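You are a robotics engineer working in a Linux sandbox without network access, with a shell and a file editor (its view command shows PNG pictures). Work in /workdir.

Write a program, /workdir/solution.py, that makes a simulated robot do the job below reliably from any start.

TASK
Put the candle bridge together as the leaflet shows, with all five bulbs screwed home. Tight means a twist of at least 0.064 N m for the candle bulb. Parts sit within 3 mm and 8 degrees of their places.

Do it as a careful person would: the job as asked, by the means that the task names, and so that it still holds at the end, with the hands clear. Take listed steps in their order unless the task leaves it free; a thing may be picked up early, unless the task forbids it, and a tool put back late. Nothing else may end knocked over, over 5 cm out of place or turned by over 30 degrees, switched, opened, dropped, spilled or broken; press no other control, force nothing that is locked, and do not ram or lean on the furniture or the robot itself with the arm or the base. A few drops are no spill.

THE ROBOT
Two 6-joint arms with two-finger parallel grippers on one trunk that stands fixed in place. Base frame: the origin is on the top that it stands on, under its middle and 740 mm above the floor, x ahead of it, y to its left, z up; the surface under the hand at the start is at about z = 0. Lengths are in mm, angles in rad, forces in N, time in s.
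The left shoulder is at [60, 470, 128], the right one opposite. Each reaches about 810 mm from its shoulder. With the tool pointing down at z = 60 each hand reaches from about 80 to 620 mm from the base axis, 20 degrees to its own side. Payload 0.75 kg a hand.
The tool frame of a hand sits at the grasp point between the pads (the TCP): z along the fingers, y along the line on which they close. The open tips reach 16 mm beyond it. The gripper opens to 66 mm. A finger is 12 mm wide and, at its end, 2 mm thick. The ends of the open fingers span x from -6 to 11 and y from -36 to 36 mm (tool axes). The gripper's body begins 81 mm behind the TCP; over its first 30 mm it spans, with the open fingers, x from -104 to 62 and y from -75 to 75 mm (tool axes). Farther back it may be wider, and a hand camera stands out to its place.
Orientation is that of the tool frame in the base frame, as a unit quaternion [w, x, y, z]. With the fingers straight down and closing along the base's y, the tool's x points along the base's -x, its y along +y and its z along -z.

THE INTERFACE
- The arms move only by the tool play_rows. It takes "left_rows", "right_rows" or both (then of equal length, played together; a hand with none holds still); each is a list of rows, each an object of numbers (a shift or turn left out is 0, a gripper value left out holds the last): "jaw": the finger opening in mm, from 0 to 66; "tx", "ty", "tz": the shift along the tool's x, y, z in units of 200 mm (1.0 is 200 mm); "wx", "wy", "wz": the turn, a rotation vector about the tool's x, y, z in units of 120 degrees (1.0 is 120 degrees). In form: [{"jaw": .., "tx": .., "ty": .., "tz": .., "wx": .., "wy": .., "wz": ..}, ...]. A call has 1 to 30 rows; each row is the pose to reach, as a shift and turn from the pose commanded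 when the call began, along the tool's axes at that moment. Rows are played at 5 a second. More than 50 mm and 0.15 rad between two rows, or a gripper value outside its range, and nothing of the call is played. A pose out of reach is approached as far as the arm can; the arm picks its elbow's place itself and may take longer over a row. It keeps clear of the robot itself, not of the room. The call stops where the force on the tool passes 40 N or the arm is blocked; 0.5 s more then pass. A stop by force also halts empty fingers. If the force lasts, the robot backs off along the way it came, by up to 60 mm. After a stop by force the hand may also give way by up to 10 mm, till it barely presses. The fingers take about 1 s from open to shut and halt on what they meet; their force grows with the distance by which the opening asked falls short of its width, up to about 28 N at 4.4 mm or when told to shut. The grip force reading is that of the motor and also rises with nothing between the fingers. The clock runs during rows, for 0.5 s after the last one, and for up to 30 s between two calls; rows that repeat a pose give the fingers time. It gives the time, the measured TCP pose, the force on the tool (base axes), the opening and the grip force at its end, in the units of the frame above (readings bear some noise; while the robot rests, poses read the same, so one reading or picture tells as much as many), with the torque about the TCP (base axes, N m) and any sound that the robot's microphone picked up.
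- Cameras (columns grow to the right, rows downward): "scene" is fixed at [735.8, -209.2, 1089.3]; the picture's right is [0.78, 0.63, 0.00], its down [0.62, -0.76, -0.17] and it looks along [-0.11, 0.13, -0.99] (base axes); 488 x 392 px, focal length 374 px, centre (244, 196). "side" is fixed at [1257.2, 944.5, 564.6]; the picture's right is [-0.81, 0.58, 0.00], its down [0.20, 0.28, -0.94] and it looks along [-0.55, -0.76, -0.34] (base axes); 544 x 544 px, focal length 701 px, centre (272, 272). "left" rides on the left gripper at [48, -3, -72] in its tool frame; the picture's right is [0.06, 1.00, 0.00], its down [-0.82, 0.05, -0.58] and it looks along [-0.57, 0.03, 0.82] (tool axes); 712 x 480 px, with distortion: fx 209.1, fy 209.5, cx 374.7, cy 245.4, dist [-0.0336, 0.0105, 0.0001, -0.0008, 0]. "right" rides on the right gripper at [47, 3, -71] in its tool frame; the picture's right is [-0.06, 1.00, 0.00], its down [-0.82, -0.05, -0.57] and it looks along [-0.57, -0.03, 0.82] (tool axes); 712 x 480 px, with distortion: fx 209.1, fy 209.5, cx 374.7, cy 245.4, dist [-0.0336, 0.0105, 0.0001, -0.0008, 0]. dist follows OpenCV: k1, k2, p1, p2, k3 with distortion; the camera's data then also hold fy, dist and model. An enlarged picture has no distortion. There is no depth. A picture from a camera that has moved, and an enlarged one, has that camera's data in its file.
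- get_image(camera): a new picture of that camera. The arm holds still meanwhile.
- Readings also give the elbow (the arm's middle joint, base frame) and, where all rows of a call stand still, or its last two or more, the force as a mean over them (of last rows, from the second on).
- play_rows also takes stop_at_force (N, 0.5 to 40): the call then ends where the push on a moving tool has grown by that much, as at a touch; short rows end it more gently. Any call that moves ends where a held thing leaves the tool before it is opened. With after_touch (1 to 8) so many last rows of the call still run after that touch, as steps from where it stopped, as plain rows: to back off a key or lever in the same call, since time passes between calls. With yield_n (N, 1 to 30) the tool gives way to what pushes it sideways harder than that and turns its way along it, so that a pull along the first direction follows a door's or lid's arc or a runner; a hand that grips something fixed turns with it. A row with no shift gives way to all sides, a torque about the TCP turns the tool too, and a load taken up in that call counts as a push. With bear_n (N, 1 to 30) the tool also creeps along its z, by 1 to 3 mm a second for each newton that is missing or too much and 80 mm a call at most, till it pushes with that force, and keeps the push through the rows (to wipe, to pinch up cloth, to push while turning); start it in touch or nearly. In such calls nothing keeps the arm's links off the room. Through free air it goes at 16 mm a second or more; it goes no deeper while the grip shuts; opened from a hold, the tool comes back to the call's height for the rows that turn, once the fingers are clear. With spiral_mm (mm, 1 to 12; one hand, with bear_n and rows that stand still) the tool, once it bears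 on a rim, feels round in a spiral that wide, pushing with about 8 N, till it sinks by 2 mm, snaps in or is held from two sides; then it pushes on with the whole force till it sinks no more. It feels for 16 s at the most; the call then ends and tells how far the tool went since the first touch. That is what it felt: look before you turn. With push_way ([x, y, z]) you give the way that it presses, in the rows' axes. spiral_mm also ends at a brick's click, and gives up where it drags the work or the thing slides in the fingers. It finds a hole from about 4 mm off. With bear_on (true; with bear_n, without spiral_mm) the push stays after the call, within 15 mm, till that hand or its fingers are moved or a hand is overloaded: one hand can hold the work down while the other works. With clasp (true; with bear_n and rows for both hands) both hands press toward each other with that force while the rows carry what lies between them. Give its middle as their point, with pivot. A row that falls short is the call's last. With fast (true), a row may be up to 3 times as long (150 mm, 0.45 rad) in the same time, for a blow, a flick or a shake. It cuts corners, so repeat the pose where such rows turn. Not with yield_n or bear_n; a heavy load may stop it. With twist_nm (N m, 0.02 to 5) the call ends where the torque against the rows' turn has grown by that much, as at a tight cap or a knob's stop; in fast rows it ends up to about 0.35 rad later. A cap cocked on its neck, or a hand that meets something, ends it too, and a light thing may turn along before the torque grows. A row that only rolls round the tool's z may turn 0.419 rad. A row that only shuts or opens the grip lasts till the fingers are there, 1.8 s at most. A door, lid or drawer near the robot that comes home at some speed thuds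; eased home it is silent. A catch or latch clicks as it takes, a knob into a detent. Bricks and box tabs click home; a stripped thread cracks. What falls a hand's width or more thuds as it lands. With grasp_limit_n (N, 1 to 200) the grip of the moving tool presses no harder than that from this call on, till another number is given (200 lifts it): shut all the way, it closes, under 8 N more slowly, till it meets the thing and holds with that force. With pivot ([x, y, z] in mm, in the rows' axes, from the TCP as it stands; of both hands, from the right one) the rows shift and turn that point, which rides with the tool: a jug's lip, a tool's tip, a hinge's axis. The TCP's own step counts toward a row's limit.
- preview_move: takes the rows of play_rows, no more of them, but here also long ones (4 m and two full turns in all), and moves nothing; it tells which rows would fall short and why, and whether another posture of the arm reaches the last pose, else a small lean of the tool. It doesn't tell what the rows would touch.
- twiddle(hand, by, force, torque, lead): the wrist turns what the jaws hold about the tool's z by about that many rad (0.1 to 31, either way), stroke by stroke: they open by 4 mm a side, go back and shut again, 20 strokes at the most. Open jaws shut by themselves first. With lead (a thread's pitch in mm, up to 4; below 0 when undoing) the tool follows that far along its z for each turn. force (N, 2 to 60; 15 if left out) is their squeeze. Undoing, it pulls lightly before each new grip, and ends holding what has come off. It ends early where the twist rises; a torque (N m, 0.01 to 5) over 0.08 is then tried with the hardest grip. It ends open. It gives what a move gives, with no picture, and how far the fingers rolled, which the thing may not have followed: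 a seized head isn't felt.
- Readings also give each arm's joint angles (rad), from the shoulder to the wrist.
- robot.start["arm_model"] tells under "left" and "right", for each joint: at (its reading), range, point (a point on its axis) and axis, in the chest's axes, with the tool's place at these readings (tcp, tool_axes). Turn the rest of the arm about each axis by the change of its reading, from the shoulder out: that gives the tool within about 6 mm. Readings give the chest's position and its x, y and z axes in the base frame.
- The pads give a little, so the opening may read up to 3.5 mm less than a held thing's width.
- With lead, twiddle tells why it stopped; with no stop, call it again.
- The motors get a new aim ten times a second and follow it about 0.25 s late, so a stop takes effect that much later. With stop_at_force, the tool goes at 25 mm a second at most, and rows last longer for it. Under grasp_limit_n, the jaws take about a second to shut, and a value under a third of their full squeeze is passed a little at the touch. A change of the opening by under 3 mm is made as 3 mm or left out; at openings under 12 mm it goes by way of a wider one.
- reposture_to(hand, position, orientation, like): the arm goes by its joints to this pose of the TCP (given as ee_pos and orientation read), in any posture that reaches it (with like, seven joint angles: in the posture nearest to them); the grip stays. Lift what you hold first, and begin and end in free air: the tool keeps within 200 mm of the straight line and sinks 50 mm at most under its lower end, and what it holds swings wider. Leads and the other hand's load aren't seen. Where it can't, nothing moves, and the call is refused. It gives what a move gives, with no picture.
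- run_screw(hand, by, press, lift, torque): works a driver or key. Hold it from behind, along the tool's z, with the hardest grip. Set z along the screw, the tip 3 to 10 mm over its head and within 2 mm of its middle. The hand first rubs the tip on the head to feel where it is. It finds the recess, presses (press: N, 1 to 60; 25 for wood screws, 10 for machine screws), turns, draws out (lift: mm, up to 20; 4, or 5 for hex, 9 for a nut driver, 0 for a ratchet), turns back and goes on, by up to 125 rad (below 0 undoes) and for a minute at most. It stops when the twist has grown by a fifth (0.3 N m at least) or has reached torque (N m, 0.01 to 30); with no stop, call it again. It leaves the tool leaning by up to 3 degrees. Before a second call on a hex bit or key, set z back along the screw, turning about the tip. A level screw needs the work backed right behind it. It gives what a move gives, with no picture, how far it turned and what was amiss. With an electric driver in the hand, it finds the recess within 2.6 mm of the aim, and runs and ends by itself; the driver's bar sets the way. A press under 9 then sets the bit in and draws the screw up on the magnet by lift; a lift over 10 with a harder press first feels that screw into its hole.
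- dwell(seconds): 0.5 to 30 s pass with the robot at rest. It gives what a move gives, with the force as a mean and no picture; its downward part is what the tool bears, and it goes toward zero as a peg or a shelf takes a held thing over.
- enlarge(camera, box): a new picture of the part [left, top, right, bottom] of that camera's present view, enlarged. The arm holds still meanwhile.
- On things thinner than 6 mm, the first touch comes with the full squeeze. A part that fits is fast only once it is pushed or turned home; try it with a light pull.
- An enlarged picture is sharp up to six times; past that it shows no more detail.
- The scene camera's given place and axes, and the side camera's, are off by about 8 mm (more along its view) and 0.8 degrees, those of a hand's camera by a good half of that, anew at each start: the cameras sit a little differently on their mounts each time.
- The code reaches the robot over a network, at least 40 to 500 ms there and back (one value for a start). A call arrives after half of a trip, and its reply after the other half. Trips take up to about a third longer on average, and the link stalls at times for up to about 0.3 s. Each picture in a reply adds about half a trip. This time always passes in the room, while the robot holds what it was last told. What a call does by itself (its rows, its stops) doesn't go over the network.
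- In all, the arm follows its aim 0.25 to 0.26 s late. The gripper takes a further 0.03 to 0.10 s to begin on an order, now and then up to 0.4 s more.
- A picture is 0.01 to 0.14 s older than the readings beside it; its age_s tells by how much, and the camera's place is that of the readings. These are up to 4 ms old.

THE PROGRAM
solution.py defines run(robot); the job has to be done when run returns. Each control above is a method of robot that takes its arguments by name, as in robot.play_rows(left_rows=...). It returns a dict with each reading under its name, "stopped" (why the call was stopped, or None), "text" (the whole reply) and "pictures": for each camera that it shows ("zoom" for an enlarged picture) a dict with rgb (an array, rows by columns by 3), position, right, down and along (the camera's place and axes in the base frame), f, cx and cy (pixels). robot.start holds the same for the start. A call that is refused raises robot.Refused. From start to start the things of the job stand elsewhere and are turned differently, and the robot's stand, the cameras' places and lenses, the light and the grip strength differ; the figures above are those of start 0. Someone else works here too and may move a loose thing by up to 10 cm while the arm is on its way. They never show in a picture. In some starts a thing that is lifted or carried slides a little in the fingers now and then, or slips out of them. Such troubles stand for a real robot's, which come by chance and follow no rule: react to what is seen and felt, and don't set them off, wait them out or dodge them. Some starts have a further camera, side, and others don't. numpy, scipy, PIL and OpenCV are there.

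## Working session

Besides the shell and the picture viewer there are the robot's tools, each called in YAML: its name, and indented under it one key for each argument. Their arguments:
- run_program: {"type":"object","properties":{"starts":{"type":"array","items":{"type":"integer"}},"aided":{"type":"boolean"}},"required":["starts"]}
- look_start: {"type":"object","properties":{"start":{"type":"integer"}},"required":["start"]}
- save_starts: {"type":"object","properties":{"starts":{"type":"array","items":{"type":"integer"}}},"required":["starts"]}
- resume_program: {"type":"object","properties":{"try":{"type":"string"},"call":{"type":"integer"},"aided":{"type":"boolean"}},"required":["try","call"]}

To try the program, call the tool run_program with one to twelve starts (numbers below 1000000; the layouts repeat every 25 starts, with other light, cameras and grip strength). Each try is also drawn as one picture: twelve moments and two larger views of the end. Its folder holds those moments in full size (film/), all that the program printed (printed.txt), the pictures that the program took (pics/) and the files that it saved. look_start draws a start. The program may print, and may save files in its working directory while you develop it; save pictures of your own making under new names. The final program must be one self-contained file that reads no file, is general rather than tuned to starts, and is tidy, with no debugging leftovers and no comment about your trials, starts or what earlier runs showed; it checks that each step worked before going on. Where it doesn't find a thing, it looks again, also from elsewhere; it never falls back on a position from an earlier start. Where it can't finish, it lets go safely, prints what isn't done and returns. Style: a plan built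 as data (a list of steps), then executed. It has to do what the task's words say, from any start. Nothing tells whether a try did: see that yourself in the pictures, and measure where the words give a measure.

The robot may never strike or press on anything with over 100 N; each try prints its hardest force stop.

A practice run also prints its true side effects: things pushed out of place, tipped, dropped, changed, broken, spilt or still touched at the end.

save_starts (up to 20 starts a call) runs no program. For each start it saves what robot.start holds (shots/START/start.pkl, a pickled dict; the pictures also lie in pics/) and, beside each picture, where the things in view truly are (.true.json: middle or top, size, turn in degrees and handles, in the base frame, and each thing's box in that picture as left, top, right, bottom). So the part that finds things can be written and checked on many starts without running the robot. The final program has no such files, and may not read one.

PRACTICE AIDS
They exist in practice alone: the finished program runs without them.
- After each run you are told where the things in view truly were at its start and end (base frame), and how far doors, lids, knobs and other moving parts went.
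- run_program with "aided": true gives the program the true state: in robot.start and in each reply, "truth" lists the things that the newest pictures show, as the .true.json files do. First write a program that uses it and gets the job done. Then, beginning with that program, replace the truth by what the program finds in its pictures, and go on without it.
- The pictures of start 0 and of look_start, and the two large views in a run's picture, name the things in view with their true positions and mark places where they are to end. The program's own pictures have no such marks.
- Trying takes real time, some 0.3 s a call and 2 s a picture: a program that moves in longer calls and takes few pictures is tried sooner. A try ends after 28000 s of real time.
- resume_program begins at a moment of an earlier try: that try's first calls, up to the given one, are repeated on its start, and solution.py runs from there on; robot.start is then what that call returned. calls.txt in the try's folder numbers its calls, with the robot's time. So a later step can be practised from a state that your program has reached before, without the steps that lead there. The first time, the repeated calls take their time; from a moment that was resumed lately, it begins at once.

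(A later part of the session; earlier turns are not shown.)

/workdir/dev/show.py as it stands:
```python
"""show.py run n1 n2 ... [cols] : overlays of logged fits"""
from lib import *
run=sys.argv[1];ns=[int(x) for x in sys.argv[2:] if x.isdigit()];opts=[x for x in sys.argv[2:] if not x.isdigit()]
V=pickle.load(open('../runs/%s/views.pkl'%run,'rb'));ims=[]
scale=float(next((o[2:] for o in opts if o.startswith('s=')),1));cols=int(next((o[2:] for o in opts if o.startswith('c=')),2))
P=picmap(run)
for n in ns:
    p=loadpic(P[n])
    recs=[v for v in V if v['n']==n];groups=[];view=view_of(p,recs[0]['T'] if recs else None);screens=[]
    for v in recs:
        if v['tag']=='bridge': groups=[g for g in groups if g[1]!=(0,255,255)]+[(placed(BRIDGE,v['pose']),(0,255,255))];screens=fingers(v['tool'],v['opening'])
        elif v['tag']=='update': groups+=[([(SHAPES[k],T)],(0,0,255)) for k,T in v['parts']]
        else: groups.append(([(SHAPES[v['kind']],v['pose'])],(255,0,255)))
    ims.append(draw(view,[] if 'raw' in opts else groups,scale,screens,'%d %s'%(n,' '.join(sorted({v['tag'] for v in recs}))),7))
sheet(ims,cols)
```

View /workdir/runs/024_start0/film.png

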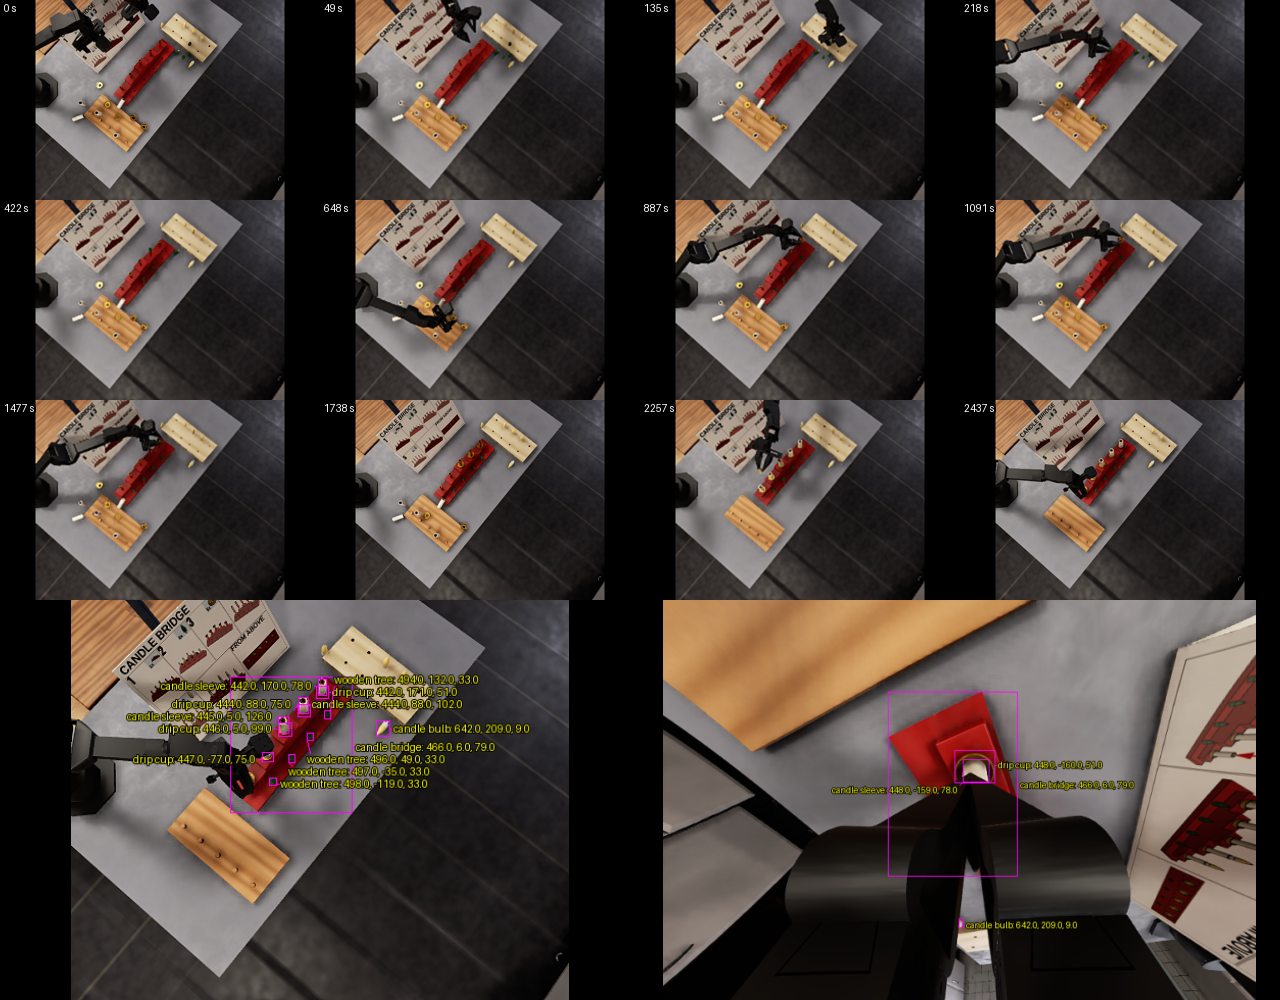

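```bash
cd /workdir; dev/L 024_start0 450 1130 | grep -v "check_grip\|before opening\| bridge n" | W=200 cut -c1-230
```

```text
 450 763 grip 0 33.5 Tq [-0.08, 0.03, -0.05] F [5.5, 13.5, -1.5]
 450 763 INSERT cup bridge[-20 165] h8/60 jaw50 q [ 1.1 1. 0.7 -0.8 0.6 0.9]
 464 787 ease 15.7/0.7 15.9/1.7 15.5/1.6 5.9/1.1 5.7/0.8 5.7/1.0 5.6/1.1 5.6/1.1 5.6/1.0 miss [0.1 1. 5.6] owed [ 0.7 -3.8 -7. ] F [2.4, 7.6, 3.6]
 476 803 ease 8.4/0.5 5.6/1.0 8.1/2.4 9.2/1.2 9.8/0.2 11.0/0.6 miss [-0. 0.6 11. ] owed [-0.5 0.3 -6.2] F [2.2, 3.2, 0.9]
 488 819 ease 10.8/0.3 10.9/0.5 5.5/0.6 5.9/0.1 6.0/0.5 5.6/0.9 miss [-0. 0.9 5.6] owed [-0.1 -1.3 -6.8] F [1.1, 0.3, 3.2]
 497 830 ease 4.9/2.1 7.8/2.2 19.1/1.6 miss [ 0.3 1.5 19.1] owed [ 0.8 -0.9 -10.9] F [-4.5, -10.2, -0.2]
 511 847 ease 15.4/1.5 13.1/1.5 7.3/1.0 6.1/1.1 6.1/0.9 6.0/0.8 6.0/0.2 6.1/0.2 miss [-0.1 -0.2 6.1] owed [-2.2 -1.3 -6.4] F [5.8, 11.7, 4.5]
 524 864 ease 15.4/0.1 15.2/0.5 6.6/1.0 6.5/0.5 7.4/0.7 7.9/0.3 7.8/0.3 miss [-0.1 0.3 7.8] owed [ 0. 1.3 -5.9] F [-4.8, -12.5, -0.3]
 528 869 PRINT Trouble while trying to put a cup in place 5: the cup does not go in
 529 870 grip 0 33.5 Tq [-0.1, 0.03, -0.01] F [5.7, 12.9, -0.8]
 529 870 INSERT cup bridge[-20 165] h9/60 jaw50 q [ 1.1 1. 0.8 -0.8 0.5 1. ]
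 537 886 ease 12.8/1.0 13.7/0.8 15.7/0.1 miss [-0.1 0. 15.7] owed [ 0. 0.7 -7.1] F [-3.8, -9.0, -1.2]
 552 905 ease 12.9/0.7 8.1/1.8 6.2/1.6 6.1/1.4 5.8/1.8 5.7/1.4 5.9/1.0 6.0/0.8 5.9/0.6 miss [0.6 0. 5.9] owed [-3.8 -0.1 -7.4] F [4.7, 8.6, 6.5]
 568 925 ease 14.3/0.6 13.2/0.6 11.4/1.3 9.7/1.3 5.8/1.0 5.5/1.5 5.5/0.6 5.5/0.4 5.4/0.6 5.3/0.5 miss [-0.4 0.3 5.3] owed [-0.1 -2.5 -7.2] F [2.3, 6.7, 4.5]
 577 936 ease 5.8/0.9 6.1/0.7 6.0/1.0 miss [-0.9 -0.5 6. ] owed [ 1.7 1.1 -5.5] F [-2.0, -4.4, -1.8]
 591 954 ease 9.1/1.2 6.0/0.8 6.0/0.7 6.1/1.0 6.1/1.1 6.1/0.9 6.0/0.8 6.0/1.1 miss [-0.9 -0.5 6. ] owed [ 0.7 3.7 -7.1] F [-3.7, -8.6, 2.4]
 603 969 ease 9.7/0.2 7.1/0.2 6.1/0.7 5.9/0.9 6.8/1.9 10.3/2.1 miss [ 2.1 0.1 10.3] owed [-1.5 0.4 -7. ] F [0.1, 0.4, -0.2]
 607 974 PRINT Trouble while trying to put a cup in place 5: the cup does not go in
 608 975 grip 0 33.5 Tq [-0.1, 0.06, -0.03] F [1.8, 2.7, 1.8]
 608 975 SETDOWN cup table[ 454 -490] h8/60
 615 993 ease 7.0/1.1 6.8/0.9 6.6/0.8 miss [-0.5 0.7 6.6] owed [ 1.1 -1.3 -6.6] F [4.7, 0.4, 11.9]
 615 993 let go, foot off rest [-0.5 0.6 5.1] F [4.7, 0.4, 11.9]
 617 996 grip 50 49.7 Tq [0.06, 0.06, -0.03] F [-0.1, -0.4, -0.4]
 618 998 TAKE right cup [ 460. -490. 18.] tilt90 h6/65 jaw50 > bridge[-20 165] 3.7 cpu42
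 620 1001 update [('cup', [456, -495, 18], 90, 0.61)]
 620 1001 pinpoint cup n91 f0.82 l0.72 [-0.2 -0.4 -1.1] 1.3 [ 456.4 -496.1 16.9] tilt89
 622 1003 pinpoint cup n167 f0.72 l0.64 [-0.4 -0. -0.1] 2.4 [ 456. -496.1 16.8] tilt92
 628 1012 ease 19.8/2.6 14.5/0.7 10.8/1.3 5.6/0.5 0.5/0.3 miss [ 0.3 -0.2 0.5] owed [-0.8 0.2 -1. ] F [1.3, -0.4, 1.8]
 630 1015 grip 0 35.4 Tq [0.03, 0.12, 0.03] F [1.0, 0.1, 4.5]
 632 1017 INSERT cup bridge[-20 165] h5/65 jaw50 q [ 1.1 0.9 0.9 -1.1 0.4 1.3]
 644 1042 ease 12.1/3.1 10.1/1.5 10.7/1.3 10.8/0.8 12.2/1.1 13.1/1.0 miss [-0.5 0.8 13.1] owed [ 0.6 0.3 -5.5] F [-2.7, -7.5, 0.6]
 655 1056 ease 11.4/1.1 9.8/1.4 10.0/1.3 10.9/1.0 14.4/0.4 miss [ 0.2 0.4 14.4] owed [-0.1 1.7 -6.2] F [-2.7, -7.5, 2.5]
 664 1067 ease 13.4/0.5 13.5/0.7 14.0/0.8 miss [ 0.3 0.8 14. ] owed [ 0.8 -1.6 -6.4] F [2.7, 7.3, 0.0]
 676 1083 ease 10.1/1.4 10.3/1.0 11.0/1.4 12.1/1.8 10.5/1.1 11.1/1.2 miss [ 1.2 -0.3 11.1] owed [-0.8 0.6 -7. ] F [1.8, 5.3, -0.6]
 693 1105 ease 12.6/0.5 11.8/0.2 9.9/0.4 5.7/0.3 4.3/0.3 5.2/1.0 4.2/1.3 3.6/2.0 3.5/1.2 3.4/1.0 3.0/1.0 miss [-0.2 1. 3. ] owed [ 0.3 -3.7 -6.2] F [1.5, 4.3, 4.6]
 708 1125 ease 14.8/0.3 14.9/0.6 14.7/0.6 15.4/1.2 11.7/1.2 7.9/0.9 7.9/0.8 7.7/0.8 7.4/1.1 miss [1. 0.6 7.4] owed [-3.4 -1.3 -6.2] F [3.0, 6.2, 3.2]
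 712 1129 PRINT Trouble while trying to put a cup in place 5: the cup does not go in
 713 1131 grip 0 35.4 Tq [-0.06, 0.02, -0.05] F [4.8, 10.6, -1.1]
 713 1131 INSERT cup bridge[-20 165] h3/63 jaw43 q [ 1.1 0.9 0.9 -1. 0.4 1.2]
 728 1157 ease 12.2/1.1 12.7/1.5 12.1/1.2 10.4/0.9 8.8/0.7 7.1/0.4 5.4/0.4 5.4/0.7 5.2/1.2 5.2/0.8 miss [-0. 0.8 5.2] owed [-1.8 -2.5 -6.4] F [4.9, 10.6, 5.3]
 756 1193 ease 12.9/1.6 12.2/0.5 10.7/1.0 5.5/2.1 5.4/2.1 5.4/1.9 5.4/1.9 5.3/1.8 5.3/1.9 5.3/1.3 5.2/1.4 5.2/1.5 5.0/1.9 5.1/2.1 5.0/2.2 4.8/2.0 4.5/2.3 4.5/2.3 4.4/2.4 4.5/2.4 4.5/2.3 4.5/2.4 miss [-1.8 1.6 4.5] owed [
 765 1203 ease 6.8/1.5 8.2/0.8 8.7/0.6 miss [-0.3 -0.4 8.7] owed [ 0.9 1. -5.8] F [-2.9, -4.9, -0.8]
 776 1217 ease 11.2/0.9 11.1/1.4 10.7/0.7 10.1/0.3 10.3/0.4 miss [ 0.2 -0.4 10.3] owed [ 1.2 -0.4 -6.6] F [1.4, 5.5, -0.9]
 791 1236 ease 13.0/0.3 13.3/0.3 13.1/0.4 11.0/0.5 8.4/0.9 6.1/0.6 6.0/0.7 5.9/1.3 5.7/1.7 miss [-0.2 1.7 5.7] owed [ 1.3 -3.5 -6.3] F [2.6, 7.1, 5.7]
 804 1252 ease 13.7/0.5 13.4/0.4 9.5/0.7 8.0/2.3 11.9/0.8 12.9/0.4 13.6/0.4 miss [-0.4 -0.2 13.6] owed [ 0.3 1.4 -7.7] F [-1.4, -6.4, 0.5]
 808 1257 PRINT Trouble while trying to put a cup in place 5: the cup does not go in
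 809 1258 grip 0 35.4 Tq [-0.09, 0.03, -0.02] F [0.7, 1.3, 1.7]
 809 1258 INSERT cup bridge[-20 165] h2/63r3 jaw43 q [ 1.1 0.9 0.9 -1. 0.5 1.3]
 827 1289 ease 9.7/2.4 9.6/2.5 9.2/2.3 6.9/1.9 6.9/2.0 6.8/2.0 6.5/2.1 6.4/2.3 6.3/2.2 6.2/1.9 6.1/1.7 6.0/1.5 6.1/1.3 miss [1.2 0.7 6.1] owed [-3.6 -1.2 -6.6] F [3.9, 7.6, 6.6]
 838 1302 ease 12.4/1.3 12.9/1.2 14.5/0.2 15.6/0.6 15.9/1.7 miss [-1.2 1.3 15.9] owed [ 0.9 -0.5 -5.6] F [0.0, 1.9, 0.5]
 850 1317 ease 7.0/1.1 7.0/0.5 7.2/0.3 6.1/0.7 5.9/1.3 5.9/1.7 miss [1.2 1.3 5.9] owed [-1.9 -1.9 -6.5] F [2.6, 5.6, 2.7]
 860 1329 ease 9.4/1.4 10.0/1.4 11.9/0.7 12.7/0.7 miss [-0.7 -0.1 12.7] owed [ 1.1 1.4 -7.9] F [-1.0, -3.3, 0.7]
 876 1349 ease 19.9/2.5 15.5/1.1 10.2/0.5 10.0/0.7 10.1/0.6 10.9/0.4 11.2/0.9 6.5/0.4 6.5/0.4 6.5/0.4 miss [-0. 0.4 6.5] owed [ 0.5 -1.1 -6.1] F [-0.1, 2.7, 1.5]
 887 1363 ease 11.8/0.2 12.5/0.3 8.5/0.8 9.4/1.3 9.0/1.4 miss [ 0.2 -1.4 9. ] owed [-0.6 2.1 -5.6] F [-1.9, -6.2, 0.0]
 891 1368 PRINT Trouble while trying to put a cup in place 5: the cup does not go in
 892 1369 grip 0 35.4 Tq [0.0, 0.01, 0.05] F [0.9, 1.1, 0.8]
 892 1369 SETDOWN cup table[ 454 -490] h2/63
 900 1390 ease 6.2/1.2 5.3/1.6 5.1/1.5 4.9/1.3 miss [-1.3 -0.3 4.9] owed [ 3.6 1.3 -7.1] F [-7.9, -0.4, 11.1]
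 900 1390 let go, foot off rest [-1.2 -0.3 3.5] F [-7.9, -0.4, 11.1]
 902 1392 grip 50 50.5 Tq [0.03, -0.07, -0.03] F [2.8, -0.7, -0.8]
 903 1394 TAKE right cup [ 460. -490. 18.] tilt90 h6/65 jaw50 > bridge[-20 165] 3.7 cpu53
 905 1397 update [('cup', [433, -495, 5], 0, 0.74)]
 905 1397 PRINT Trouble while trying to put a cup in place 5: a cup is not where it was
 919 1402 SURVEY {'bridge': ([444.0, 9.0], -0.0), 'rack': ([499.0, -326.0], -0.0), 'stand': ([514.0, 339.0], -1.6), 'leaflet': ([238.0, 37.0], -1.7), 'edge': ([714.0, 0.0], 0.0)} [0, 5, 5, 5]
 919 1402 TAKE right cup [ 407. -275. 18.3] tilt4 h9/65r2 jaw50 > bridge[-20 165] 4.7 cpu57
 921 1418 update [('cup', [405, -273, 17], 0, 0.51)]
 921 1418 pinpoint cup n125 f0.73 l0.51 [ 1.8 -2.1 -0.7] 0.5 [ 407.3 -275.8 16.6] tilt0
 921 1418 follow_part failed
 921 1418 TAKE right cup [ 434.4 -495.4 5.8] tilt0 h9/55 jaw50 > bridge[-20 165] 5.0 cpu58
 924 1430 update [('cup', [433, -495, 5], 0, 0.47)]
 924 1430 pinpoint cup n138 f0.74 l0.59 [-0.2 0.4 -0.4] 0.2 [ 433.7 -494.6 5.4] tilt0
 926 1433 pinpoint cup n349 f0.79 l0.69 [ 0.2 -0.5 0.5] 0.3 [ 433.9 -495.2 5.9] tilt0
 932 1442 ease 16.4/0.8 12.3/1.4 7.9/1.4 1.6/1.5 0.4/0.7 miss [0.5 0.5 0.4] owed [ 0.7 -0.9 0.6] F [-4.0, 1.7, 1.4]
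 934 1445 grip 0 34.0 Tq [-0.07, -0.07, -0.03] F [-2.1, 0.5, 0.4]
 936 1447 INSERT cup bridge[-20 165] h9/55 jaw43 q [ 1.1 0.9 0.7 -0.5 0.6 0.7]
 947 1471 ease 9.2/2.6 10.7/2.2 12.5/0.6 12.0/0.3 11.5/0.1 miss [ 0. -0.1 11.5] owed [-0.6 1.5 -6.5] F [1.0, 0.1, 1.4]
 956 1482 ease 7.9/1.6 10.2/0.6 12.5/0.8 miss [-0.2 0.8 12.5] owed [ 0.6 -0.6 -6.5] F [0.5, 0.3, 0.1]
 964 1491 ease 18.8/1.0 21.5/0.7 miss [-0.3 0.6 21.5] owed [ 0.3 -0.6 -6.9] F [-6.0, -12.1, 0.1]
 976 1507 ease 8.5/0.6 7.3/0.3 3.3/0.7 4.8/1.1 5.8/0.7 6.3/1.2 miss [-0.7 0.9 6.3] owed [ 1.1 -0.7 -6.3] F [-0.3, 1.0, -0.6]
 987 1520 ease 8.8/0.8 8.8/0.9 9.5/1.0 10.2/1.0 13.0/0.1 miss [ 0.1 -0.1 13. ] owed [ 1.5 1.2 -7.3] F [-3.9, -7.7, -0.9]
1004 1542 ease 8.0/0.4 8.3/0.5 9.3/0.1 7.3/0.1 2.1/1.0 2.3/1.1 6.9/1.0 7.4/1.4 2.0/0.3 0.9/0.2 0.2/0.2 miss [-0.2 0.1 0.2] owed [ 0. 0.1 -1.1] F [4.3, 9.4, 0.6]
1010 1549 ease 15.8/0.9 12.4/0.6 9.3/0.7 6.0/0.6 4.5/0.3 miss [-0.3 0. 4.5] owed [ 1.1 -0.1 -7.5] F [-1.2, 1.4, 1.9]
1010 1549 let go, foot off rest [ 0.4 -0.3 47.8] F [-1.2, 1.4, 1.9]
1012 1552 grip 43 43.5 Tq [0.05, 0.06, 0.0] F [-0.4, -0.3, 0.1]
1014 1554 check_seats cup n44 f0.86 l0.81 [-0.2 0.3 1.4] 0.4
1014 1554 seats [('cup', True, 0)]
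1014 1554 TAKE right cup [ 498.6 -291.5 17.8] tilt0 h9/45 jaw50 > bridge[-20 82] 3.1 cpu62
1016 1561 update [('cup', [498, -291, 17], 2, 0.53)]
1016 1561 pinpoint cup n112 f0.69 l0.53 [ 0.8 -0.5 -0.5] 2.8 [ 499. -291.6 17.4] tilt0
1018 1563 pinpoint cup n321 f0.12 l0.05 [ 1. 1.9 -0.2] 2.5 [ 500. -289.7 17.2] tilt2
1018 1563 TAKE right cup [ 292.4 -219.5 5.8] tilt0 h9/45 jaw50 > bridge[-20 82] 3.1 cpu63
1021 1576 update [('cup', [293, -220, 5], 0, 0.54)]
1021 1576 pinpoint cup n135 f0.69 l0.55 [-2.2 1.1 -1.3] 1.2 [ 291.6 -219.2 4.5] tilt1
1023 1579 pinpoint cup n341 f0.79 l0.74 [ 0.4 -0.1 0.8] 1.4 [ 292. -219.3 5.3] tilt0
1029 1588 ease 17.2/0.1 11.7/1.0 6.1/2.6 3.2/1.9 -0.7/0.2 miss [ 0. -0.2 -0.7] owed [1.3 0.8 1.1] F [-5.3, -1.3, 1.1]
1031 1591 grip 0 34.6 Tq [0.01, -0.06, -0.02] F [1.1, -0.1, -0.5]
1033 1593 INSERT cup bridge[-20 82] h8/46 jaw50 q [ 1.1 0.7 1. -0.5 0.7 0.8]
1049 1620 ease 11.4/0.9 9.7/0.7 10.1/0.4 6.5/0.4 5.3/1.2 4.0/1.5 2.6/0.9 2.5/0.8 3.2/0.8 2.6/0.3 miss [0.2 0.2 2.6] owed [-1.6 1. -6.9] F [3.2, 4.9, 2.3]
1063 1639 ease 14.9/0.1 15.0/0.1 14.2/1.0 9.9/0.2 5.6/1.6 5.7/2.1 10.4/1.3 10.9/1.1 miss [ 1. -0.4 10.9] owed [-1.5 2.2 -6. ] F [-0.4, -1.8, -1.2]
1075 1654 ease 11.5/0.8 9.2/0.5 8.4/0.1 7.4/0.8 3.9/0.6 -1.3/0.2 miss [ 0.1 -0.2 -1.3] owed [ 0.1 -0.2 2.1] F [1.9, 4.2, 2.4]
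1083 1663 ease 34.2/0.7 31.2/0.9 26.0/0.6 16.5/0.8 9.3/0.6 1.3/0.4 -2.2/0.5 miss [-0.4 -0.4 -2.2] owed [1. 0.2 0.4] F [-0.6, -0.2, 2.6]
1083 1663 let go, foot off rest [-0.5 -0.3 14.9] F [-0.6, -0.2, 2.6]
1085 1666 grip 50 50.0 Tq [-0.18, 0.07, 0.09] F [-2.3, -2.7, 1.8]
1087 1668 check_seats cup n143 f0.75 l0.71 [0.2 0.2 1.3] 0.4
1087 1668 seats [('cup', True, 0)]
1087 1668 TAKE right cup [ 407.3 -275.8 16.6] tilt0 h9/24 jaw50 > bridge[-20 0] 2.9 cpu66
1089 1675 pinpoint cup n111 f0.72 l0.60 [-0.3 0.8 0.7] 0.7 [ 407. -275. 17.2] tilt0
1091 1677 pinpoint cup n320 f0.82 l0.74 [-0.1 -0.2 0.3] 0.3 [ 406.8 -275.2 17.5] tilt0
1098 1688 ease 16.6/0.2 11.8/0.9 6.6/0.6 2.6/1.0 0.9/0.9 -0.6/0.5 miss [ 0.4 0.3 -0.6] owed [-0.1 -0.6 -0.5] F [0.1, 1.6, 3.1]
1100 1691 grip 0 34.8 Tq [0.02, -0.03, 0.07] F [1.8, 0.4, 0.5]
1102 1693 INSERT cup bridge[-20 0] h8/24 jaw50 q [0.9 0.6 1. 0. 1.1 0. ]
1115 1714 ease 8.8/0.2 7.1/0.3 5.8/0.8 3.7/1.2 1.9/0.7 0.5/0.3 0.6/0.5 -0.7/0.9 miss [-0.2 0.9 -0.7] owed [ 0.1 -0.5 -0.5] F [6.2, 8.7, 1.7]
1121 1721 ease 44.8/0.4 35.9/0.6 26.7/0.4 17.7/0.8 13.6/0.3 miss [ 0.2 -0.2 13.6] owed [ 0.3 0.2 -6.4] F [3.5, 4.2, 1.8]
1121 1721 let go, foot off rest [-0.2 -0.3 17.7] F [3.5, 4.2, 1.8]
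1123 1723 grip 50 49.7 Tq [0.06, -0.03, -0.05] F [2.1, 2.8, -1.7]
1125 1725 check_seats cup n122 f0.72 l0.52 [0.5 0.3 0.9] 1.0
1125 1725 seats [('cup', True, 0)]
1125 1725 TAKE right cup [ 499. -291.6 17.4] tilt0 h9/12 jaw50 > bridge[-20 -82] 2.2 cpu68
1127 1732 update [('cup', [445, -323, 17], 0, 0.65)]
1127 1732 PRINT Trouble while trying to put a cup in place 2: a cup is not where it was
```

```bash
cd /workdir/dev; python3 show.py 024_start0 376 378 399 403 422 437 c=2 s=1
```

```text
(no output)
```

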